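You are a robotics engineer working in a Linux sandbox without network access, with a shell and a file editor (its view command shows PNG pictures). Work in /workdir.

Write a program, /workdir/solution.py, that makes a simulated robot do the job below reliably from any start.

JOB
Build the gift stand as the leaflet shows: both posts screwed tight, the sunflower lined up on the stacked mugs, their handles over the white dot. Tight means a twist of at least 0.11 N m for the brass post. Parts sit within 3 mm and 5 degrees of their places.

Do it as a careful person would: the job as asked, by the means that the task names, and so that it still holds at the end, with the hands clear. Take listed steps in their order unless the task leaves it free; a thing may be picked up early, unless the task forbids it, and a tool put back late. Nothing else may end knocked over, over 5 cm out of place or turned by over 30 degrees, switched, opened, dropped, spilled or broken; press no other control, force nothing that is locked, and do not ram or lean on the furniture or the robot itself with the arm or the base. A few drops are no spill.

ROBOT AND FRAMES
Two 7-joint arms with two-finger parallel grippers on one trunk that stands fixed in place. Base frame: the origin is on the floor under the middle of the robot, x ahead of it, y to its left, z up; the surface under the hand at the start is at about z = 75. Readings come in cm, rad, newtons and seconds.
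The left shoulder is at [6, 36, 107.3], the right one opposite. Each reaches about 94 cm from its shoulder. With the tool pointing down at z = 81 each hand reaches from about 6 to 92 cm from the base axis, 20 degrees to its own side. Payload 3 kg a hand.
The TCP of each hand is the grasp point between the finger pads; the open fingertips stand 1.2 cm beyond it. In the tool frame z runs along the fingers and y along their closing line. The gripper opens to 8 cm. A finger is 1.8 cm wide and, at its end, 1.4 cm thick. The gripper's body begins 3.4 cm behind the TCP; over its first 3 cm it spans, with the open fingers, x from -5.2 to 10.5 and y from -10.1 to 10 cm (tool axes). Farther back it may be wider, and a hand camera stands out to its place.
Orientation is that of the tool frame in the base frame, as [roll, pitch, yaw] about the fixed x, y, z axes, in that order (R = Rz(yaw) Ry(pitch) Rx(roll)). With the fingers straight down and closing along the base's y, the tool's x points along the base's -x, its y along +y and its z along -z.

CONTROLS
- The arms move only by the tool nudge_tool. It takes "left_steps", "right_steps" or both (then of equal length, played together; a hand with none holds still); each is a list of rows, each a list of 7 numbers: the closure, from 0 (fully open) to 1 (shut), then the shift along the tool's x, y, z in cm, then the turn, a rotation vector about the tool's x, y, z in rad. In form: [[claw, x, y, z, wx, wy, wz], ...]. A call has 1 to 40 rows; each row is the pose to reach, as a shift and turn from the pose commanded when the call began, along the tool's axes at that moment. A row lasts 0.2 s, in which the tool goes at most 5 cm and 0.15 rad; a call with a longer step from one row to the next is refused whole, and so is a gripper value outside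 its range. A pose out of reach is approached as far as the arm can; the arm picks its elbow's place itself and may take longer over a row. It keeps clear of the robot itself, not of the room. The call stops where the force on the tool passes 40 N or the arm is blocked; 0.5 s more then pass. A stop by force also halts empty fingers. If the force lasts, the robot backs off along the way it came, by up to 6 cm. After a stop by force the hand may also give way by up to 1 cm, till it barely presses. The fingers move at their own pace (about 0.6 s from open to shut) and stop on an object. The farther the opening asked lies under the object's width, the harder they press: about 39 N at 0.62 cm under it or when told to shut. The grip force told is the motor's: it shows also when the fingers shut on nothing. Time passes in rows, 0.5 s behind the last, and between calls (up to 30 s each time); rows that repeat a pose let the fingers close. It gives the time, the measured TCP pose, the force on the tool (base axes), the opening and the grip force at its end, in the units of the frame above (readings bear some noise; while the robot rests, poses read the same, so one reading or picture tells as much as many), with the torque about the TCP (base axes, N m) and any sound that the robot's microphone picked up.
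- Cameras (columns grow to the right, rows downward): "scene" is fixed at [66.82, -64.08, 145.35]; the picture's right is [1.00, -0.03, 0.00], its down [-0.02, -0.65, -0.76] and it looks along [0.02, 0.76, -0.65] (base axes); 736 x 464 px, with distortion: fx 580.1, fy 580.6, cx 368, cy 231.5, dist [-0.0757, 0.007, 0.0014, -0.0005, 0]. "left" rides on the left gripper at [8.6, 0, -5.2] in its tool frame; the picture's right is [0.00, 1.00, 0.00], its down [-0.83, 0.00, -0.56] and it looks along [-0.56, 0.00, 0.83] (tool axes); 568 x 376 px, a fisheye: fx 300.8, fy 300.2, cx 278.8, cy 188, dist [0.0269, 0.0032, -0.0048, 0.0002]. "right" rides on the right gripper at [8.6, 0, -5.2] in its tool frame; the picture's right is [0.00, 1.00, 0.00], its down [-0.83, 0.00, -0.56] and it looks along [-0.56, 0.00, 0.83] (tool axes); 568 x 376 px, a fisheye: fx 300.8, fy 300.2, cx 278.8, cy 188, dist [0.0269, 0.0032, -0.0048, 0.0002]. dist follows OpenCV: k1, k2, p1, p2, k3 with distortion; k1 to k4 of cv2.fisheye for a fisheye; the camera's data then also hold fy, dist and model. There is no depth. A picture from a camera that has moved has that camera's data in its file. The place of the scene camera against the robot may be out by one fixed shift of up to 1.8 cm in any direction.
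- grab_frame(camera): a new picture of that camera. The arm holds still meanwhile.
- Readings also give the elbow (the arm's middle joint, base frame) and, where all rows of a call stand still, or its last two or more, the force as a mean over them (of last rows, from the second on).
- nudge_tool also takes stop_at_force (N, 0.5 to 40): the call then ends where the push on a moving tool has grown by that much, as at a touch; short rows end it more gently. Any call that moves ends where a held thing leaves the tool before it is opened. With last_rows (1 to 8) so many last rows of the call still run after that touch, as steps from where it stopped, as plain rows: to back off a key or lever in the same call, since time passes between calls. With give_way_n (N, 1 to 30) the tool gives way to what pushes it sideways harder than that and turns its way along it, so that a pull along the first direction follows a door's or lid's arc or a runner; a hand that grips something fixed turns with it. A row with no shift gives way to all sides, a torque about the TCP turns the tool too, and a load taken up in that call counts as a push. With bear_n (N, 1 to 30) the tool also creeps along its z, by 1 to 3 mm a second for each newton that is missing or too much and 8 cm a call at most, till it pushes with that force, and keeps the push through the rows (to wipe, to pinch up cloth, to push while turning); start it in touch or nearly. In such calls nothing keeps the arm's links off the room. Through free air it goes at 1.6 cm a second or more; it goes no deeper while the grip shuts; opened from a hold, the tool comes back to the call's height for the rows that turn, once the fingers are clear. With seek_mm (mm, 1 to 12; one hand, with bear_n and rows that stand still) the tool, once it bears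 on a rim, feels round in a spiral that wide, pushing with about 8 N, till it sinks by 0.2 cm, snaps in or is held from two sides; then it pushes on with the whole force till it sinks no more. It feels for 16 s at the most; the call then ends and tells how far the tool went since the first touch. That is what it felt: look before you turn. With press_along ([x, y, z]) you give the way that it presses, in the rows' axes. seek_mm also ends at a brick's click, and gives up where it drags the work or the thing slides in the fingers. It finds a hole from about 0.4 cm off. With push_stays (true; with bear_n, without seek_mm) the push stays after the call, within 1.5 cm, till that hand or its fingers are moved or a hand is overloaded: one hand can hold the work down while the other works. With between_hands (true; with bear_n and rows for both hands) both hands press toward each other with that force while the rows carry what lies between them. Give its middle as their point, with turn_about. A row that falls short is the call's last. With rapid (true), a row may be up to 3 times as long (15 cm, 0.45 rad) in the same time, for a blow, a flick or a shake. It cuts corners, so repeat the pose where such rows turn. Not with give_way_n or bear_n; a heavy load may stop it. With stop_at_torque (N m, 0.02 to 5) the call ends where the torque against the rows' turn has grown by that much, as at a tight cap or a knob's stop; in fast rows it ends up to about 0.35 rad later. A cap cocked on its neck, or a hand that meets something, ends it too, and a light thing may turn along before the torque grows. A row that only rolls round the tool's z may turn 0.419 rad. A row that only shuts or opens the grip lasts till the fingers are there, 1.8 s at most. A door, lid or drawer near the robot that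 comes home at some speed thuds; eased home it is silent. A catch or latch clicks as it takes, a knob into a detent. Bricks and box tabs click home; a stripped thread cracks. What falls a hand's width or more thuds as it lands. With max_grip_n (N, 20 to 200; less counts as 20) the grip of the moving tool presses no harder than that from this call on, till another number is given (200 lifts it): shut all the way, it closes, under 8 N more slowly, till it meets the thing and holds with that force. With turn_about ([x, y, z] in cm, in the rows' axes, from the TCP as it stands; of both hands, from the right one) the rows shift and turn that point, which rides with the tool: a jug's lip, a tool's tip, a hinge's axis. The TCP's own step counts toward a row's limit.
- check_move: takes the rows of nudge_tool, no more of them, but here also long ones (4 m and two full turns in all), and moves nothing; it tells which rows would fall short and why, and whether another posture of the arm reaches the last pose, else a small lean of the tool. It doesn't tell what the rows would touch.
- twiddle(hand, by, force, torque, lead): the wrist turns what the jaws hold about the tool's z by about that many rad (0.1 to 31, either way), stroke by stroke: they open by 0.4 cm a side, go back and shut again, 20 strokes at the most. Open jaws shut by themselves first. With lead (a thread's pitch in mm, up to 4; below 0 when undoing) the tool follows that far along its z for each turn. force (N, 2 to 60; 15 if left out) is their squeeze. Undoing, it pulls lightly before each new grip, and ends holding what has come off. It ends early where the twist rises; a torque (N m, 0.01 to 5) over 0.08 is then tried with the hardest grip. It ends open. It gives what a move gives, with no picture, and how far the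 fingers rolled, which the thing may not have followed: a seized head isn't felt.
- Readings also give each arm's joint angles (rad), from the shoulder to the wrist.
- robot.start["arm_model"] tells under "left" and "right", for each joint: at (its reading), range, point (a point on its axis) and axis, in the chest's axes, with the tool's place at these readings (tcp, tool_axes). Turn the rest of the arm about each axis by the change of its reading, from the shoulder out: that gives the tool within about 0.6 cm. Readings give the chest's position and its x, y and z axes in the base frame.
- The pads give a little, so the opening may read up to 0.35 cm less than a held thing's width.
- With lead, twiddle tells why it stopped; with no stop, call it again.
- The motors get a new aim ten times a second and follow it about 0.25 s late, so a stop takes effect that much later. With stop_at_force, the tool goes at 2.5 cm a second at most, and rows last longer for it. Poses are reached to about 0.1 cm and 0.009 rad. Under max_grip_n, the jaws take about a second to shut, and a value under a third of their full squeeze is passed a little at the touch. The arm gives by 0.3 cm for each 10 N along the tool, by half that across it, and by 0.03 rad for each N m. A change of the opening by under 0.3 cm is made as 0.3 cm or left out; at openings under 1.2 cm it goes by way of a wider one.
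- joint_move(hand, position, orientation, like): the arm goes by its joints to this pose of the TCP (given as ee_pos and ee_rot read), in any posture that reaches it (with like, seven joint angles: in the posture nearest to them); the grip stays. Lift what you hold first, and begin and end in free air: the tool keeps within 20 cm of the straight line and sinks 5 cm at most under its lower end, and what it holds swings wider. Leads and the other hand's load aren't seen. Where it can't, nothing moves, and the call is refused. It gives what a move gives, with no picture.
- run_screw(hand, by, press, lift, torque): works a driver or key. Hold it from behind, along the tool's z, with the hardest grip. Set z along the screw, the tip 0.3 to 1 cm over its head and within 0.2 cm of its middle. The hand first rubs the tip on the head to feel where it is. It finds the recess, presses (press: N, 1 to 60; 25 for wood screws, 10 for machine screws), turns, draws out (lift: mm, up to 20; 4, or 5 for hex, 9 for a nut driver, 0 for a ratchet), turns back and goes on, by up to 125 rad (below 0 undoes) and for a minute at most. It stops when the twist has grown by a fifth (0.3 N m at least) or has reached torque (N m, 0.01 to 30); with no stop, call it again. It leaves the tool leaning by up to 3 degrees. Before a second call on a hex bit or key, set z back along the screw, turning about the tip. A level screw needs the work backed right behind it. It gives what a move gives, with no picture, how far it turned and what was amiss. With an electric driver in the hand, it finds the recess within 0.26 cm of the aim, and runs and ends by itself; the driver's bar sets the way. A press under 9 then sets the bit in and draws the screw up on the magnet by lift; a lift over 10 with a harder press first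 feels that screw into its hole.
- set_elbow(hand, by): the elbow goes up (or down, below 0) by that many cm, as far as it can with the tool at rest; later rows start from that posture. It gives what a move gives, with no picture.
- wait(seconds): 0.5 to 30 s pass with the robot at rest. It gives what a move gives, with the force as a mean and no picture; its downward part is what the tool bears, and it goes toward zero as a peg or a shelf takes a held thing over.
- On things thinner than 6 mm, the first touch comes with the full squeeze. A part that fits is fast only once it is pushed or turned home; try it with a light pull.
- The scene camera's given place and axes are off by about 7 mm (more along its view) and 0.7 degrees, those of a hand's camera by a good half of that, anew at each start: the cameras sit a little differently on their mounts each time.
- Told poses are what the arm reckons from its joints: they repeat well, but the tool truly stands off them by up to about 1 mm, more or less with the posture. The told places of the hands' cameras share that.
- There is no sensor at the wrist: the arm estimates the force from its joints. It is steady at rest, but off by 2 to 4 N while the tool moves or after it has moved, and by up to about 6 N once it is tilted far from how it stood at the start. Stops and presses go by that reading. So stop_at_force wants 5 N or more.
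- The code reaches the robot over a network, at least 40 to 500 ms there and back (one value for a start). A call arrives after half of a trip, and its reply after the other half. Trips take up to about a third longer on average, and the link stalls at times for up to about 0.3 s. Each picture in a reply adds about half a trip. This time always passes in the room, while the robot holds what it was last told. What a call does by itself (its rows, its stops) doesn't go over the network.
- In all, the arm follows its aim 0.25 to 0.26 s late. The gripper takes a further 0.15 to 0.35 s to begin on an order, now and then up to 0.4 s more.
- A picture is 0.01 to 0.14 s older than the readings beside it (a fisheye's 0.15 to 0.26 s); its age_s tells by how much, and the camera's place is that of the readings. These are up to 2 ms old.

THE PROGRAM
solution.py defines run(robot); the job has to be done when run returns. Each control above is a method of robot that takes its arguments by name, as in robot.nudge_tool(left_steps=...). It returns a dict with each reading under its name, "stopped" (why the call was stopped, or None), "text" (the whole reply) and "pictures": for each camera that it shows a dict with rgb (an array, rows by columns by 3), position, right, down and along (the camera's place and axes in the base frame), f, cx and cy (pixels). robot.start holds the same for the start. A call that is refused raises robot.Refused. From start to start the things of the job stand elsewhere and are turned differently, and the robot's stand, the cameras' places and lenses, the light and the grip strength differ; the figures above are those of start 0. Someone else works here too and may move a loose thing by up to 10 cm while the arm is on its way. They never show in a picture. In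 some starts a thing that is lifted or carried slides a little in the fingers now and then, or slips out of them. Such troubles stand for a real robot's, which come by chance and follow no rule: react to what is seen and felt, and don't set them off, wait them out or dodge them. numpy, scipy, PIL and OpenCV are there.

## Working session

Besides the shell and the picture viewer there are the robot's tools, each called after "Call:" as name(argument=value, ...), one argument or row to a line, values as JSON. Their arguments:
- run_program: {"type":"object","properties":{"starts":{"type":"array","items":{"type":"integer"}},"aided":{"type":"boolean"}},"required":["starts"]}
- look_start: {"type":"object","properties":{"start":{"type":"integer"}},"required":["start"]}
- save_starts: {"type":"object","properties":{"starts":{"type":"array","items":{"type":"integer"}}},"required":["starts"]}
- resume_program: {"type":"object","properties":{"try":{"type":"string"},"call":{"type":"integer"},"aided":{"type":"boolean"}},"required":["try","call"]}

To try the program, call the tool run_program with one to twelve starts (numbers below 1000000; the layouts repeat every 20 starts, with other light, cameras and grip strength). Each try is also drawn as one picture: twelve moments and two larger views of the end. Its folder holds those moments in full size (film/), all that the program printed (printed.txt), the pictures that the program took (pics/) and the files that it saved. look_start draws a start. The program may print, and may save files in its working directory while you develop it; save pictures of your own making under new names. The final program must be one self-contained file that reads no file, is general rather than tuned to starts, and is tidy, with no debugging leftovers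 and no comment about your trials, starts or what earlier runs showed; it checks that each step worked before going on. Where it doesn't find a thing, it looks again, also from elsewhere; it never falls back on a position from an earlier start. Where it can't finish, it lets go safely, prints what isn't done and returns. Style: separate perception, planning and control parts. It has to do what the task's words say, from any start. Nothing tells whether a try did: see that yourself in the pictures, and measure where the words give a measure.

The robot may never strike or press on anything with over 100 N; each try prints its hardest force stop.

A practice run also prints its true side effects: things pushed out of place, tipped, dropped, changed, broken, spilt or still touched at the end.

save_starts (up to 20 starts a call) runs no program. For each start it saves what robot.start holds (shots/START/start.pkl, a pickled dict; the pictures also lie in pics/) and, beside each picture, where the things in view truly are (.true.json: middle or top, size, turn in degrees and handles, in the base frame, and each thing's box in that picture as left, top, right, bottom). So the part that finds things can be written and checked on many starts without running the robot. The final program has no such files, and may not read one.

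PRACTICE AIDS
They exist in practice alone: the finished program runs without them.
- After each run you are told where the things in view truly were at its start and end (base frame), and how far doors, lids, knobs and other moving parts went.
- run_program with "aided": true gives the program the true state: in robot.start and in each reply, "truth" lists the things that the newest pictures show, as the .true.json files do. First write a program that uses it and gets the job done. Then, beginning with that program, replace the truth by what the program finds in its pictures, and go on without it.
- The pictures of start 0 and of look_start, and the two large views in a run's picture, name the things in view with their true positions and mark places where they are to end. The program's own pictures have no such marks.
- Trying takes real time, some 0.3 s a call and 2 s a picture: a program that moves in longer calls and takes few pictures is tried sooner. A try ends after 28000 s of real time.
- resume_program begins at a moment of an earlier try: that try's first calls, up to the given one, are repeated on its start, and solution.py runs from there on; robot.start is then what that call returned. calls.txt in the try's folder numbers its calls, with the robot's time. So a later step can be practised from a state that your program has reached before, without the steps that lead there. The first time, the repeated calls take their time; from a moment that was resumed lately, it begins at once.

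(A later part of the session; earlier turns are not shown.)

```bash
cd /workdir && sed -n '/#68 .*approach/,/#228/p' runs/031_start65/log.txt | grep -v "contest\|STEP" | cut -c1-190 | awk 'NR<42 || /MISHAP|check|put|approach|seated/'; echo; sed -n '/#39 .*approach/,/#69/p' runs/031_start78/log.txt | cut -c1-330 | awk '!/check/ || ++n<3'; grep -B4 "#166 .*MISHAP" runs/031_start78/log.txt | cut -c1-200
```

```text
#68 142s approach coaster 2 l az0 p45U w0.5 s2.0
#69 148s     l 1 c0.82  [68.14, 4.98, 96.88] F [0.4, 0.6, -0.2] T [0.1, -0.07, -0.07] w 1.43 
#71 153s     r 20 c0.03  [46.01, -41.03, 106.01] F [1.1, -1.6, 0.9] T [0.18, 0.07, 0.03] w 7.75 
#73 158s     l 17 c0.82  [59.16, -3.31, 88.26] F [1.7, -0.2, -1.5] T [-0.06, -0.02, -0.11] w 1.43 
#74 160s     l 6 c0.82  [56.52, -5.75, 85.71] F [1.4, -0.3, -0.9] T [0.0, -0.06, 0.01] w 1.43 
#76 161s carrier coaster rack 0.87 [63.18 -3.96 74.86  0.    0.    0.25] moved [0.03 0.13 0.   0.42] [] TRUE [63.2, -2.4, 78.9] yaw 90.0 tilt 90 z [75.4, 82.4]
#76 161s seated coaster 2 0.82 off [-0.   -0.    0.02  0.03 -0.   -0.  ] TRUE [63.2, -5.7, 78.9] yaw 90.0 tilt 90 z [75.4, 82.4]
#77 163s     l 1 c0.82  [56.56, -5.68, 85.73] F [1.0, -0.6, -0.9] T [0.01, -0.14, 0.0] w 1.43 
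#78 166s     l 11 c0.82 {'stop_at_force': 8.0} [60.13, -5.64, 82.25] F [-0.6, -1.5, -0.7] T [0.14, -0.2, 0.01] w 1.43 
#79 167s     l 1 c1.00  [60.1, -5.62, 82.23] F [0.1, -0.5, -0.2] T [0.1, -0.14, 0.04] w 0.44 
#80 169s     l 10 c1.00 {'stop_at_force': 15.0} [60.14, -5.64, 86.69] F [0.4, -0.5, -1.1] T [-0.02, 0.03, -0.07] w 0.44 
#80 169s put coaster 2 l az-2 p45U w0.5 s2.0 [80.25 -4.11 75.68 -1.5   0.   -0.07] w 0.44
#82 173s     l 13 c1.00  [77.18, -3.94, 86.82] F [1.8, 0.5, -1.7] T [-0.07, 0.03, -0.09] w 0.44 
#84 178s     r 16 c0.03  [75.19, -23.02, 93.67] F [0.6, -4.4, 0.4] T [0.27, -0.06, 0.31] w 7.75 
#85 179s     r 1 c0.00  [75.18, -23.03, 93.65] F [1.1, -4.2, 0.7] T [0.24, -0.01, 0.33] w 7.75 
#85 179s watch [ -8. -29.  10.]
#89 182s carrier base 0.82 [81.84  3.52 76.93  0.    0.   -0.02] moved [-0.02  0.04  0.05  0.05] [array([ 0.01, -0.01, -0.02])] TRUE [81.9, 3.5, 76.6] yaw -90.0 tilt 0 z [75.0, 78.2]
#89 182s held coaster 2 0.76 [80.23 -4.12 79.93 -1.38 -0.17 -0.  ] moved [-0.02 -0.01  0.05 -0.02 -0.13  0.15] TRUE [80.2, -4.0, 83.5] yaw -99.0 tilt 88 z [80.0, 87.0]
#90 187s     l 7 c1.00 {'stop_at_force': 6.0} [77.1, -3.76, 84.28] F [1.0, 0.4, -0.9] T [-0.08, 0.05, -0.11] w 0.44 
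#91 188s     l 14 c1.00 {'stop_at_force': 6.0} [77.06, -3.68, 83.84] F [1.9, -1.7, -0.7] T [0.2, 0.05, 0.11] w 0.44 
#91 188s SHORT [1.14 0.01] ['left_joint angles: [2.859, -1.726, -1.648, 1.426, -2.477, 1.192, -1.787]', 'left hand out of reach, approached as far as the arm can: row 5 (row 5: joint 1, 2 at
#92 206s     l 2 c1.00 {'bear_n': 8.0, 'press_along': [-0.7096490720426564, -0.023663431544442677, 0.7041578207735376], 'seek_mm': 2} [77.07, -3.71, 83.5] F [0.4, -1.0, 6.1] T [0.08, 0.05, 0
#92 206s lower False dz 0.86 F [0.4, -1.0, 6.1]
#93 208s     l 9 c1.00 {'stop_at_force': 12.0} [77.29, -3.82, 86.41] F [1.7, -0.1, -2.0] T [-0.01, -0.13, -0.08] w 0.44 
#97 211s carrier base 0.79 [81.85  3.48 76.97  0.    0.    0.01] moved [ 0.   -0.05  0.05  0.03] [array([ 0.03,  0.03, -0.04])] TRUE [81.9, 3.5, 76.6] yaw -90.0 tilt 0 z [75.0, 78.2]
#97 211s held coaster 2 0.77 [80.29 -3.96 79.71 -0.99 -0.08 -1.11] moved [-0.02  0.06  0.25  0.41 -0.37 -0.14] TRUE [80.3, -3.9, 83.3] yaw -141.0 tilt 88 z [79.7, 86.9]
#98 218s     l 7 c1.00 {'stop_at_force': 6.0} [77.23, -3.72, 84.17] F [2.5, -1.5, -1.6] T [0.11, 0.02, 0.02] w 0.44 
#99 220s     l 14 c1.00 {'stop_at_force': 6.0} [77.16, -3.68, 83.5] F [3.6, -2.0, -0.3] T [-0.05, 0.08, 0.22] w 0.44 stopped in row 10 (left hand): force
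#100 238s     l 2 c1.00 {'bear_n': 8.0, 'press_along': [-0.699877705886206, -0.032885540072634334, 0.7135052473931707], 'seek_mm': 2} [77.11, -3.62, 83.22] F [3.3, -1.2, 7.3] T [-0.05, -0.03
#100 238s lower False dz 0.75 F [3.3, -1.2, 7.3]
#101 240s     l 9 c1.00 {'stop_at_force': 12.0} [77.07, -3.79, 86.22] F [2.1, -0.3, -3.2] T [-0.05, -0.02, 0.02] w 0.44 
#105 243s carrier base 0.81 [81.86  3.47 76.98  0.    0.   -0.03] moved [ 0.02 -0.01  0.01 -0.04] [array([ 0.02,  0.04, -0.03])] TRUE [81.9, 3.5, 76.6] yaw -90.0 tilt 0 z [75.0, 78.2]
#105 243s held coaster 2 0.66 [80.09 -3.86 79.72 -1.21 -0.08  0.9 ] moved [ 0.06  0.04  0.2   0.36 -0.37  0.1 ] TRUE [80.1, -3.8, 83.3] yaw -142.0 tilt 88 z [79.7, 87.0]
#106 249s     l 7 c1.00 {'stop_at_force': 6.0} [77.09, -3.77, 86.23] F [2.2, -0.3, -3.2] T [-0.05, -0.01, 0.02] w 0.44 
#106 249s SHORT [2.35 0.02] ['left_joint angles: [2.857, -1.724, -1.595, 1.44, -2.452, 1.241, -1.81]', 'left hand out of reach, approached as far as the arm can: row 1 (row 1: joint 1, 2 at 
#106 249s lower False dz 3.94 F [2.2, -0.3, -3.2]
#107 249s     l 1 c1.00 {'stop_at_force': 12.0} [77.25, -3.92, 86.5] F [1.6, -0.3, -1.2] T [-0.02, 0.1, -0.15] w 0.44 
#111 252s carrier base 0.82 [81.85  3.5  76.99  0.    0.    0.03] moved [-0.01  0.04  0.01  0.06] [array([ 0.03,  0.06, -0.03])] TRUE [81.9, 3.5, 76.6] yaw -90.0 tilt 0 z [75.0, 78.2]
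#111 252s held coaster 2 0.70 [80.22 -4.03 80.05 -1.08  0.12 -0.1 ] moved [-0.02  0.01  0.07  0.09  0.13 -0.07] TRUE [80.2, -4.0, 83.6] yaw -144.0 tilt 88 z [79.9, 87.2]
#112 258s     l 7 c1.00 {'stop_at_force': 6.0} [77.08, -3.77, 84.6] F [0.5, 0.9, -0.7] T [-0.14, -0.05, -0.04] w 0.44 
#112 258s SHORT [0.83 0.01] ['left_joint angles: [2.857, -1.735, -1.62, 1.426, -2.461, 1.203, -1.812]', 'left hand out of reach, approached as far as the arm can: row 6 (row 6: joint 1, 2 at
#120 289s SHORT [0.47 0.05] ['left_joint angles: [2.847, -1.677, -1.716, 1.419, -2.41, 1.086, -1.785]', 'left hand out of reach, approached as far as the arm can: row 2 (row 2: joint 1, 2 at
#126 300s SHORT [1.27 0.01] ['left_joint angles: [2.855, -1.726, -1.623, 1.431, -2.456, 1.204, -1.798]', 'left hand out of reach, approached as far as the arm can: row 4 (row 4: joint 1, 2 a
#143 331s SHORT [1.21 0.01] ['left_joint angles: [2.854, -1.73, -1.672, 1.438, -2.538, 1.173, -1.731]', 'left hand out of reach, approached as far as the arm can: row 6 (row 6: joint 1, 2 at
#150 359s SHORT [0.79 0.01] ['left_joint angles: [2.859, -1.728, -1.653, 1.436, -2.517, 1.192, -1.758]', 'left hand out of reach, approached as far as the arm can: row 7 (row 7: joint 1, 2 a
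#157 373s SHORT [1.21 0.01] ['left_joint angles: [2.857, -1.733, -1.67, 1.433, -2.52, 1.18, -1.747]', 'left hand out of reach, approached as far as the arm can: row 7 (row 7: joint 1, 2 at i
#164 401s SHORT [0.9  0.02] ['left_joint angles: [2.861, -1.724, -1.649, 1.435, -2.496, 1.206, -1.758]', 'left hand out of reach, approached as far as the arm can: row 5 (row 5: joint 1, 2 a
#170 411s SHORT [0.84 0.01] ['left_joint angles: [2.859, -1.728, -1.653, 1.433, -2.506, 1.185, -1.763]', 'left hand out of reach, approached as far as the arm can: row 6 (row 6: joint 1, 2 a
#171 413s MISHAP the coaster 2 does not go into its seat
#174 414s put coaster 2 l az1 p47U w0.5 s1.2 [63.22 -5.6  75.28  0.41 -0.37  0.22] w 0.48
#194 452s seated coaster 2 0.78 off [ 0.01 -0.01  0.02 -0.41  0.01  0.22] TRUE [63.1, -5.6, 78.9] yaw -90.0 tilt 90 z [75.4, 82.4]
#194 452s approach coaster 2 l az0 p35U w0.5 s2.0
#201 466s seated coaster 2 0.82 off [-0.    0.    0.02 -0.03  0.    0.02] TRUE [63.1, -5.6, 78.9] yaw -90.0 tilt 90 z [75.4, 82.4]
#205 474s put coaster 2 l az-2 p35U w0.5 s2.0 [80.26 -4.14 75.84 -1.5   0.   -0.01] w 0.44
#206 474s check: left hand would fall short: row 9, 10, 11, 12, 13 (row 9: joint 1 at its end (1 is at the shoulder); short by 2.2 cm and 0.0 rad; another posture of the arm reaches the last
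#207 474s check: left hand would fall short: row 11, 12 (row 11: joint 1 at its end (1 is at the shoulder); short by 2.5 cm and 0.0 rad; another posture of the arm reaches the last pose)
#208 474s check: left hand would fall short: row 7, 8, 9, 10, 11, 12 (row 7: joint 1 at its end (1 is at the shoulder); short by 2.4 cm and 0.0 rad; another posture of the arm reaches the la
#209 474s check: left hand would fall short: row 13, 14 (row 13: joint 1 at its end (1 is at the shoulder); short by 1.9 cm and 0.0 rad; another posture of the arm reaches the last pose)
#210 474s check: left hand would fall short: row 10, 11, 12, 13, 14 (row 10: joint 1 at its end (1 is at the shoulder); short by 2.2 cm and 0.0 rad; another posture of the arm reaches the la
#211 474s check: left hand would fall short: row 9, 10, 11, 12, 13, 14 (row 9: joint 1 at its end (1 is at the shoulder); short by 2.2 cm and 0.0 rad; another posture of the arm reaches the 
#212 474s check: left hand would fall short: row 14, 15 (row 14: joint 1 at its end (1 is at the shoulder); short by 1.9 cm and 0.0 rad; another posture of the arm reaches the last pose)
#213 474s check: left hand would fall short: row 10, 11, 12, 13, 14, 15 (row 10: joint 1 at its end (1 is at the shoulder); short by 2.2 cm and 0.0 rad; another posture of the arm reaches th
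#213 474s MISHAP the left arm has no clear way
#216 479s put coaster 2 l az0 p35U w0.5 s2.0 [63.2  -5.62 75.29 -0.03 -0.36  0.42] w 0.44

#39 66s approach coaster 1 r az90 p1D w7.0 s1.8
#41 101s     r 17 c0.00  [62.46, -8.8, 94.93] F [-0.1, 0.6, 0.8] T [-0.06, -0.07, 0.02] w 8.0 
#42 106s     r 17 c0.00  [62.99, -8.97, 88.96] F [-0.6, 0.5, 1.0] T [0.05, -0.02, 0.09] w 8.0 
#43 108s     r 8 c0.00  [63.1, -8.97, 86.55] F [-0.9, -0.5, -0.6] T [0.18, -0.09, 0.08] w 8.0 
#45 110s carrier coaster rack 0.82 [63.2  -4.16 74.93  0.    0.    0.04] moved [-0.04 -0.15 -0.05  0.09] [] TRUE [63.2, -5.7, 78.9] yaw 90.0 tilt 90 z [75.4, 82.4]
#45 110s contest [28, 28, 28, 4, 5, 2, 26]
#45 110s seated coaster 1 0.69 off [-0.01 -0.01 -0.02  0.02  0.17  0.18] TRUE [63.2, -9.0, 78.9] yaw 90.0 tilt 90 z [75.4, 82.4]
#46 112s     r 1 c0.00  [63.09, -9.22, 86.46] F [-0.3, 0.6, -0.1] T [0.06, 0.01, 0.1] w 8.0 
#47 115s     r 11 c0.00 {'stop_at_force': 8.0} [63.16, -9.15, 81.49] F [0.3, 0.6, 0.3] T [-0.03, 0.06, 0.18] w 8.0 
#48 117s     r 1 c1.00  [63.17, -9.14, 81.48] F [0.6, 0.7, 0.2] T [-0.03, 0.08, 0.18] w 6.95 
#49 120s     r 10 c1.00 {'stop_at_force': 15.0} [63.16, -9.16, 85.97] F [0.9, 0.7, -1.7] T [-0.03, 0.15, -0.03] w 6.95 
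#49 120s put coaster 1 r az90 p1D w7.0 s2.0 [80.35 -7.08 75.76  1.5   0.01  0.07] w 6.95
#51 124s     r 12 c1.00  [80.32, -7.3, 86.02] F [0.7, 1.3, -0.4] T [-0.13, 0.0, 0.15] w 6.95 
#52 124s check: left hand would fall short: row 18 (row 18: the arm would meet the other arm; short by 0.3 cm and 0.017 rad; no clear posture reaches the last pose from here; it does with the tool turned by [-0.175, 0.175, -0.105] rad about the base axes)
#53 124s check: left hand would fall short: row 22 (row 22: the arm would meet the other arm; short by 0.3 cm and 0.0 rad; no clear posture reaches the last pose from here; it does with the tool turned by [-0.175, 0.175, -0.105] rad about the base axes)
#59 124s MISHAP the left arm has no clear way
#67 124s MISHAP the left arm has no clear way
#69 141s     l 19 c0.00  [57.47, 7.35, 102.46] F [-1.1, 2.0, 0.3] T [-0.21, -0.01, -0.03] w 8.0 
#164 332s     l 15 c0.78  [62.72, -17.3, 89.41] F [0.5, 1.4, -0.9] T [-0.15, 0.11, 0.05] w 1.77 
#166 333s carrier spoon rack 0.77 [ 70.09 -16.95  75.     0.     0.     0.04] moved [0.16 0.07 0.04 0.03] [] TRUE [71.5, -17.0, 80.6] yaw -90.0 tilt 2 z [75.4, 85.8]
#166 333s contest [18, 18, 18, -6, -8, 7, 0, 24, 19]
#166 333s seated spoon 1 0.74 off [ 0.03  0.01 -0.04 -0.21  0.21 11.87] TRUE [64.9, -17.0, 80.6] yaw -90.0 tilt 2 z [75.4, 85.8]
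#166 333s MISHAP the spoon 1 lies otherwise than planned
```

```bash
cd /workdir; wc -l src/*.py; ls runs | tail -30; cat src/a_geometry.py src/b_shapes.py
```

```text
  107 src/a_geometry.py
  213 src/b_shapes.py
   91 src/c_kit.py
   27 src/c_robot.py
  287 src/d_vision.py
  239 src/e_scene.py
  141 src/f_arm.py
  400 src/g_plan.py
  197 src/h_control.py
  378 src/i_job.py
 2080 total
029_start67
029_start68
029_start74
029_start76
029_start77
029_start78
030_start43
030_start46
030_start49
030_start51
030_start52
030_start53
030_start67
030_start68
030_start74
030_start76
030_start77
030_start78
031_start43
031_start46
031_start49
031_start51
031_start52
031_start53
031_start65
031_start67
031_start68
031_start74
031_start77
031_start78
"""Builds the gift stand: posts, stacked mugs, coasters, bar and spoons, in the leaflet's order.

Lengths are in cm and angles in rad. A pose is a 4 x 4 matrix in the robot's base frame.
"""
import contextlib
import itertools
from dataclasses import dataclass, field, replace
from functools import lru_cache

import cv2
import numpy as np
from scipy.spatial.transform import Rotation

# ======================================================================================
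# Geometry
# ======================================================================================

X, Y, Z = np.eye(3)
DEG = np.pi / 180
TOOL_DOWN = np.diag([-1.0, 1.0, -1.0])


def unit(v):
    v = np.asarray(v, float)
    return v / np.maximum(np.linalg.norm(v, axis=-1, keepdims=True), 1e-12)


def dot(a, b):
    return np.sum(a * b, axis=-1)


def wrap(angle, period=2 * np.pi):
    return (angle + period / 2) % period - period / 2


def rot(rotvec):
    return cv2.Rodrigues(np.asarray(rotvec, float))[0]


def rotvec_of(matrix):
    return Rotation.from_matrix(matrix[:3, :3]).as_rotvec()


def pose(position=(0, 0, 0), rotation=None):
    out = np.eye(4)
    out[:3, 3] = position
    if rotation is not None:
        out[:3, :3] = rotation
    return out


def upright(position, yaw=0.0):
    return pose(position, rot(Z * yaw))


def inverse(frame):
    return pose(-frame[:3, :3].T @ frame[:3, 3], frame[:3, :3].T)


def apply(frame, points):
    return np.asarray(points, float) @ frame[:3, :3].T + frame[:3, 3]


def shifted(frame, shift):
    return pose(frame[:3, 3] + shift, frame[:3, :3])


def turned(frame, rotvec, centre):
    turn = rot(rotvec)
    return pose(centre + turn @ (frame[:3, 3] - centre), turn @ frame[:3, :3])


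def yaw_of(frame):
    return np.arctan2(frame[1, 0] - frame[0, 1], frame[0, 0] + frame[1, 1])


def tilt_of(frame):
    return np.arccos(np.clip(frame[2, 2], -1, 1))


def gap(a, b):
    """Distance and angle between two poses."""
    return np.linalg.norm(a[:3, 3] - b[:3, 3]), np.linalg.norm(rotvec_of(inverse(a) @ b))


def between(start, end, share):
    step = inverse(start) @ end
    return start @ pose(share * step[:3, 3], rot(share * rotvec_of(step)))


def swing(start, end):
    """The shortest rotation, as a rotation vector, that takes one direction to another."""
    axis = np.cross(start, end)
    return unit(axis) * np.arctan2(np.linalg.norm(axis), np.dot(start, end))


def best_first(scored):
    return sorted(scored, key=lambda entry: -entry[0])


def heading(azimuth):
    return np.array([np.cos(azimuth), np.sin(azimuth), 0.0])


def tool_axes(azimuth, pitch, camera_up=True):
    """Fingers closing level and pitched from straight down toward the azimuth."""
    return rot(Z * azimuth) @ rot(-Y * pitch) @ TOOL_DOWN @ rot(Z * np.pi * camera_up)


# ======================================================================================
# Shapes: solids for clearance and sight lines, outlines for finding things in pictures
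# ======================================================================================

@dataclass
class Solid:
    """A box between two corners, or the cylinder along z that fits into that box."""
    low: tuple
    high: tuple
    round: bool = False

    def __post_init__(self):
        self.centre = (np.array(self.high) + self.low) / 2
        self.half = np.abs(np.array(self.high) - self.low) / 2

    def corners(self):
        angles = np.arange(16) * np.pi / 8
        around = np.c_[np.cos(angles), np.sin(angles)] if self.round else itertools.product((-1, 1), repeat=2)
        return self.centre + self.half * [(*xy, z) for xy in around for z in (-1, 1)]

    def surface(self, spacing=0.6):
        """Points on the top and the sides."""
        ticks = [np.linspace(-h, h, int(2 * h / spacing) + 2) for h in self.half]
        points = np.stack(np.meshgrid(*ticks, indexing="ij"), -1).reshape(-1, 3)
        extent = np.abs(points[:, :2] / self.half[:2]).max(1)
        if self.round:
            points[:, :2] = unit(points[:, :2]) * (extent * self.half[0])[:, None]
        return points[(extent > 0.999) | (points[:, 2] > 0.999 * self.half[2])] + self.centre

    def hides(self, eye, points, slack):
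        """Whether the solid lies on the sight line to each point, more than slack before it."""
        start, rays = eye - self.centre, points - eye
        rays = np.where(np.abs(rays) < 1e-9, 1e-9, rays)
        ends = np.sort([(-self.half - start) / rays, (self.half - start) / rays], axis=0)
        enter, leave = ends[0].max(1), ends[1].min(1)
        if self.round:
            square = (rays[:, :2] ** 2).sum(1)
            middle = -rays[:, :2] @ start[:2] / square
            chord = middle ** 2 - (start[:2] @ start[:2] - self.half[0] ** 2) / square
            reach = np.sign(chord) * np.sqrt(np.abs(chord))
            enter, leave = np.maximum(enter, middle - reach), np.minimum(leave, middle + reach)
        length = np.linalg.norm(rays, axis=1)
        return (enter < leave) & (enter * length > 1.5) & (enter * length < length - slack)


def block(size_x, size_y, bottom, top, at=(0, 0)):
    return Solid((at[0] - size_x / 2, at[1] - size_y / 2, bottom),
                 (at[0] + size_x / 2, at[1] + size_y / 2, top))


def rod(diameter, bottom, top, at=(0, 0)):
    box = block(diameter, diameter, bottom, top, at)
    return Solid(box.low, box.high, round=True)


# An outline is a table with a row for each point of a contour. The contour runs along the tangent,
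# at the radius from the centre, on the side that outward names (on the other one if flip is -1).
# The colour grows by about contrast from outside to inside; zero stands for any change.
# A row with a face shows only from the side to which that face points.
OUTLINE = np.dtype([("centre", float, 3), ("tangent", float, 3), ("outward", float, 3),
                    ("contrast", float, 3), ("face", float, 3), ("radius", float), ("flip", float)])
ANY, LIGHTER, MORE_BLUE = np.zeros(3), unit([1, 1, 1]), np.array([0.0, 0.0, 1.0])


def contour(centre, tangent, outward, contrast=ANY, face=0, radius=0.0):
    rows = np.zeros(len(centre), OUTLINE)
    for name, value in zip(OUTLINE.names, (centre, unit(tangent), outward, contrast, face, radius, 1)):
        rows[name] = value
    return rows


def along(start, end, spacing):
    start, end = np.array(start, float), np.array(end, float)
    length = np.linalg.norm(end - start)
    steps = np.linspace(0.15, length - 0.15, max(2, round(length / spacing)))
    return start + steps[:, None] * unit(end - start)


def line(start, end, outward, spacing=0.4, **look):
    return contour(along(start, end, spacing), np.subtract(end, start), outward, **look)


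def sides_of(a, b):
    return (a, b), (-a, b), (b, a), (-b, a)


def rectangle(centre, a, b, spacing=0.4, **look):
    """The edges of the rectangle that reaches by the vectors a and b from its centre."""
    return np.concatenate([line(centre + out - run, centre + out + run, unit(out), spacing, **look)
                           for out, run in sides_of(a, b)])


def box_edges(box, spacing=0.8, **look):
    """The edges of a box's top, and those of its bottom where they show."""
    top, bottom = box.centre + box.half * Z, box.centre - box.half * Z
    a, b = box.half * X, box.half * Y
    return np.concatenate([rectangle(top, a, b, spacing, **look), *(
        line(bottom + out - run, bottom + out + run, unit(out) - Z, 2 * spacing, face=unit(out))
        for out, run in sides_of(a, b))])


def oval(centre, a, b, count, span=np.pi, **look):
    """An ellipse with the half axes a and b, or its arc within span of a."""
    angles = ((np.arange(count) + 0.5) / count * 2 - 1)[:, None] * span
    spokes = np.cos(angles) * a + np.sin(angles) * b
    return contour(centre + spokes, np.cos(angles) * b - np.sin(angles) * a, unit(spokes), **look)


def circle(centre, diameter, count, **look):
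    return oval(centre, X * diameter / 2, Y * diameter / 2, count, **look)


def tube(rows):
    """The two sides of a round rod that runs along a contour."""
    rows = np.repeat(rows, 2)
    rows["flip"][::2], rows["outward"] = -1, 0
    return rows


def moved(rows, frame):
    rows = rows.copy()
    rows["centre"] = apply(frame, rows["centre"])
    for name in ("tangent", "outward", "face"):
        rows[name] = rows[name] @ frame[:3, :3].T
    return rows


def flanks(diameter, bottom, top, spacing=0.4, **look):
    return tube(line(bottom * Z, top * Z, 0, spacing, radius=diameter / 2, **look))


class Shape:
    def __init__(self, solids, *outlines):
        self.solids = solids
        self.outline = np.concatenate(outlines or [np.zeros(0, OUTLINE)])
        self.surface = np.concatenate([solid.surface() for solid in solids])
        self.corners = np.concatenate([solid.corners() for solid in solids])
        self.centre, self.half = (self.corners.min(0) + self.corners.max(0)) / 2, np.ptp(self.corners, axis=0) / 2
        self.table = [np.float32([getattr(solid, name) for solid in solids]).T[..., None]
                      for name in ("centre", "half", "round")]
        self.radius = np.linalg.norm(self.surface - self.centre, axis=1).max()

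    def distance(self, points):
        """How far each point lies outside the solids."""
        centres, halves, rounds = self.table
        x, y, z = np.abs(points.T.astype(np.float32)[:, None] - centres)
        x, y, z = np.where(rounds, np.hypot(x, y), x) - halves[0], np.where(rounds, -99, y) - halves[1], z - halves[2]
        outside = np.sqrt(np.maximum(x, 0) ** 2 + np.maximum(y, 0) ** 2 + np.maximum(z, 0) ** 2)
        return (outside + np.minimum(np.maximum(np.maximum(x, y), z), 0)).min(0)


@dataclass(eq=False)
class Thing:
    """A named shape in a pose. With a carrier, such as a hand or a rack, it rides along with that."""
    name: str
    shape: Shape
    local: np.ndarray
    carrier: object = None

    @property
    def frame(self):
        return self.carrier.frame @ self.local if self.carrier else self.local

    @frame.setter
    def frame(self, frame):
        self.local = inverse(self.carrier.frame) @ frame if self.carrier else frame

    def ride(self, carrier):
        frame, self.carrier = self.frame, carrier
        self.frame = frame

    def bearers(self):
        """The thing itself, its carrier, that one's carrier, and so on."""
        return [self, *(self.carrier.bearers() if isinstance(self.carrier, Thing) else ())]

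    @property
    def position(self):
        return self.frame[:3, 3]

    @property
    def centre(self):
        return apply(self.frame, self.shape.centre)

    def at(self, frame):
        return Thing(self.name, self.shape, frame)

    def surface(self):
        return apply(self.frame, self.shape.surface)

    def hides(self, eye, points, slack=0.25):
        back = inverse(self.frame)
        eye, points = apply(back, eye), apply(back, points)
        towards = self.shape.centre - eye
        if np.all(towards @ towards - (unit(points - eye) @ towards) ** 2 > self.shape.radius ** 2):
            return np.zeros(len(points), bool)
        return np.any([solid.hides(eye, points, slack) for solid in self.shape.solids], axis=0)


def surface_of(things):
    return np.concatenate([thing.surface() for thing in things] or [np.zeros((0, 3))])


def separation(thing, points, most=2.0):
    """How far a thing is from the nearest of some points, up to most; below 0 if one lies inside it."""
    corners = apply(thing.frame, thing.shape.corners)
    for axis in (2, 0, 1):
        values = points[:, axis]
        points = points[(values > corners[:, axis].min() - most) & (values < corners[:, axis].max() + most)]
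    if not len(points):
        return most
    return min(most, float(thing.shape.distance(apply(inverse(thing.frame), points)).min()))
```

```bash
cd /workdir; cat src/c_kit.py src/c_robot.py
```

```text
# ======================================================================================
# The kit: the shapes of its parts, each standing on z = 0 of its own frame
# ======================================================================================

STUDS = [(3.6, 5.0), (3.6, -5.0)]
RECESS = (-1.4, 0.0)
SLOTS = [(-1.6, y) for y in (7.6, -7.6, 10.6, -10.6)]
BASE_HEIGHT, RECESS_DEPTH, SLOT_DEPTH, MUG_PITCH = 2.0, 0.5, 1.2, 4.5
BASE = Shape(
    [block(11.6, 26, -BASE_HEIGHT, 0), *(rod(0.55, 0, 1.2, stud) for stud in STUDS)],
    rectangle((0, 0, 0), 5.8 * X, 13 * Y, 0.8),
    circle((-1.4, -4.3, 0.04), 1.2, 24, contrast=LIGHTER),
    *(rectangle((*slot, 0), 3.56 * X, 0.3 * Y, contrast=-LIGHTER) for slot in SLOTS))

POST = Shape(
    [rod(1.55, 0, 3), rod(0.92, 3, 16.3), rod(2.1, 16.3, 19.1), rod(0.66, 19.1, 20.6)],
    flanks(1.55, 0, 2.9, 0.2, contrast=-MORE_BLUE),
    flanks(0.92, 3.3, 15.9, 0.6, contrast=-MORE_BLUE),
    flanks(2.1, 16.5, 19.1, 0.25, contrast=-MORE_BLUE),
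    flanks(0.66, 19.1, 20.2, 0.25, contrast=-MORE_BLUE),
    circle((0, 0, 0), 1.55, 16, contrast=-MORE_BLUE),
    circle((0, 0, 19.1), 2.1, 20))

HANDLE = Shape(
    [rod(5.5, 0, 5), block(1.8, 0.6, 1.1, 4.5, (3.6, 0))],
    tube(oval((2.75, 0, 2.83), 1.52 * X, 1.4 * Z, 14, 1.25, radius=0.3)))
MUG = Shape(
    HANDLE.solids,
    tube(circle((0, 0, 5), 5.09, 36, radius=0.22, contrast=LIGHTER)),
    HANDLE.outline,
    flanks(5.5, 0.6, 4.5),
    *(line((2.66, y, 0.6), (2.66, y, 4.5), unit([-0.2, y, 0]), face=unit([2.66, y, 0])) for y in (0.72, -0.72)))

COASTER = Shape(
    [block(7, 0.5, 0, 7)],
    *(oval(3.5 * Z + 0.25 * face, 1.25 * X, 1.25 * Z, 24, contrast=-LIGHTER, face=face) for face in (Y, -Y)),
    *(line(3.5 * Z + out - run + depth * face, 3.5 * Z + out + run + depth * face, outward, **look)
      for face in (Y, -Y) for out, run in sides_of(3.5 * X, 3.5 * Z) for depth, outward, look in (
          (0.15, face, dict(contrast=-MORE_BLUE, face=unit(out))), (0.25, unit(out), dict(face=-unit(out))))))

SPOON = Shape(
    [rod(0.57, 0, 7.2), rod(1.3, 7.2, 7.5), block(1.7, 0.3, 7.5, 9.6), block(1.1, 0.2, 9.6, 10.4)],
    contour([0.28 * Z] * 6, [heading(n * np.pi / 6) for n in range(6)], -Z, radius=0.28),
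    flanks(0.57, 0.3, 7.1),
    *(circle(height * Z, 1.3, 16) for height in (7.2, 7.52)),
    oval((0, 0, 8.9), 1.5 * Z, 0.86 * X, 24, 2.6, radius=0.1))

PIN_HOLES, SPOON_HOLES = (5.0, -5.0), (8.0, -8.0, 10.7, -10.7)
BAR = Shape(
    [block(2.4, 24.4, 0, 1.2)],
    box_edges(block(2.4, 24.4, 0, 1.2), contrast=LIGHTER),
    *(circle((0, y, 1.2), 0.75, 12, contrast=-LIGHTER) for y in PIN_HOLES + SPOON_HOLES))


def boxes(*solids):
    return Shape(solids, *(box_edges(solid) for solid in solids))


BAR_REST = boxes(block(5, 1, 0, 1.2, (0, 6)), block(5, 1, 0, 1.2, (0, -6)), block(1, 11, 0, 0.4, (2, 0)))
POST_RACK = boxes(block(11.6, 5, 0, 4))
SPOON_RACK = boxes(block(13, 3, 0, 4.5))
COASTER_RACK = boxes(block(9, 13.2, 0, 1.6))
LEAFLET = Shape([block(0.4, 42, 0, 29.7, (0.2, 0))], rectangle(14.85 * Z, 21 * Y, 14.85 * Z, 1.5, contrast=LIGHTER))
LEAFLET_LEAN = 25 * DEG

# Each rack with the name and the shape of what it holds, and the places of those parts in it.
RACKS = {
    "post rack": (POST_RACK, "post", POST, [(x, 0, 0.4) for x in (-3.4, 3.4)]),
    "spoon rack": (SPOON_RACK, "spoon", SPOON, [(x, 0, 0.4) for x in (-4.95, -1.65, 1.65, 4.95)]),
    "coaster rack": (COASTER_RACK, "coaster", COASTER, [(0, y, 0.4) for y in (-4.95, -1.65, 1.65, 4.95)])}
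MUG_HUES = {"green mug": 122, "teal mug": 178, "blue mug": 217, "orange mug": 23}


@dataclass(eq=False)
class Step:
    """Parts that are alike, and their places in the frame of what carries them."""
    names: list
    places: list
    carrier: str = "base"


STEPS = [
    Step(["post 1", "post 2"], [pose((*stud, 0)) for stud in STUDS]),
    *(Step([name], [upright((*RECESS, level * MUG_PITCH - RECESS_DEPTH), -np.pi / 2)])
      for level, name in enumerate(MUG_HUES)),
    Step([f"coaster {n}" for n in (1, 2, 3, 4)], [pose((*slot, -SLOT_DEPTH)) for slot in SLOTS]),
    Step(["bar"], [pose((3.6, 0, 19.05))]),
    Step([f"spoon {n}" for n in (1, 2, 3, 4)], [pose((0, y, -6.0)) for y in SPOON_HOLES], "bar")]
PARTS = [name for step in STEPS for name in step.names]


# ======================================================================================
# The robot's shape
# ======================================================================================

FULL_OPENING, FINGER_TIP = 8.0, 1.2
CAMERA = pose((8.64, 0, -5.22), rot(-Y * 34.2 * DEG) @ rot(Z * np.pi / 2))
FINGER = [(1.45, -0.5, FINGER_TIP), (1.75, -1.1, -0.5), (2.1, -1.8, -1.1), (2.5, -3.5, -1.8)]
HAND_BODY = [Solid((-1.7, -10.2, -5), (1.7, 10.2, -3.4)), Solid((-2.5, -10.2, -7.5), (2.5, 10.2, -5)),
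             Solid((-3.1, -10.3, -12.6), (3.1, 10.3, -7.5)), Solid((-5.3, -1.7, -9.4), (-2, 1.7, -4.7)),
             Solid((7.4, -1.3, -8.4), (11, 1.3, -5)), Solid((3, -0.6, -10), (8, 0.6, -7)), rod(9, -25, -12.6)]

# The edges of the open fingers' pads, as the hand's own camera sees them.
PADS = Shape(
    [block(0.1, 0.1, -20, -19)],
    *(edge for side in (4.9, -4.9) for edge in (
        line((0.875, side, -0.5), (0.875, side, 0.91), side * Y, 0.17, contrast=-LIGHTER),
        line((0.875, side, -0.5), (-0.875, side, -0.5), side * Y, 0.2, contrast=-LIGHTER),
        line((0.875, 0.84 * side, 0.91), (0.875, side, 0.91), X + Z, 0.15),
        line((-1.04, 0.84 * side, -0.5), (-1.04, side, -0.5), -X - Z, 0.2))))


@lru_cache
def hand_shape(opening):
    return Shape([Solid((-0.9, side * opening / 2, back), (0.9, side * (opening / 2 + thickness), front))
                  for side in (1, -1) for thickness, back, front in FINGER] + HAND_BODY)
```

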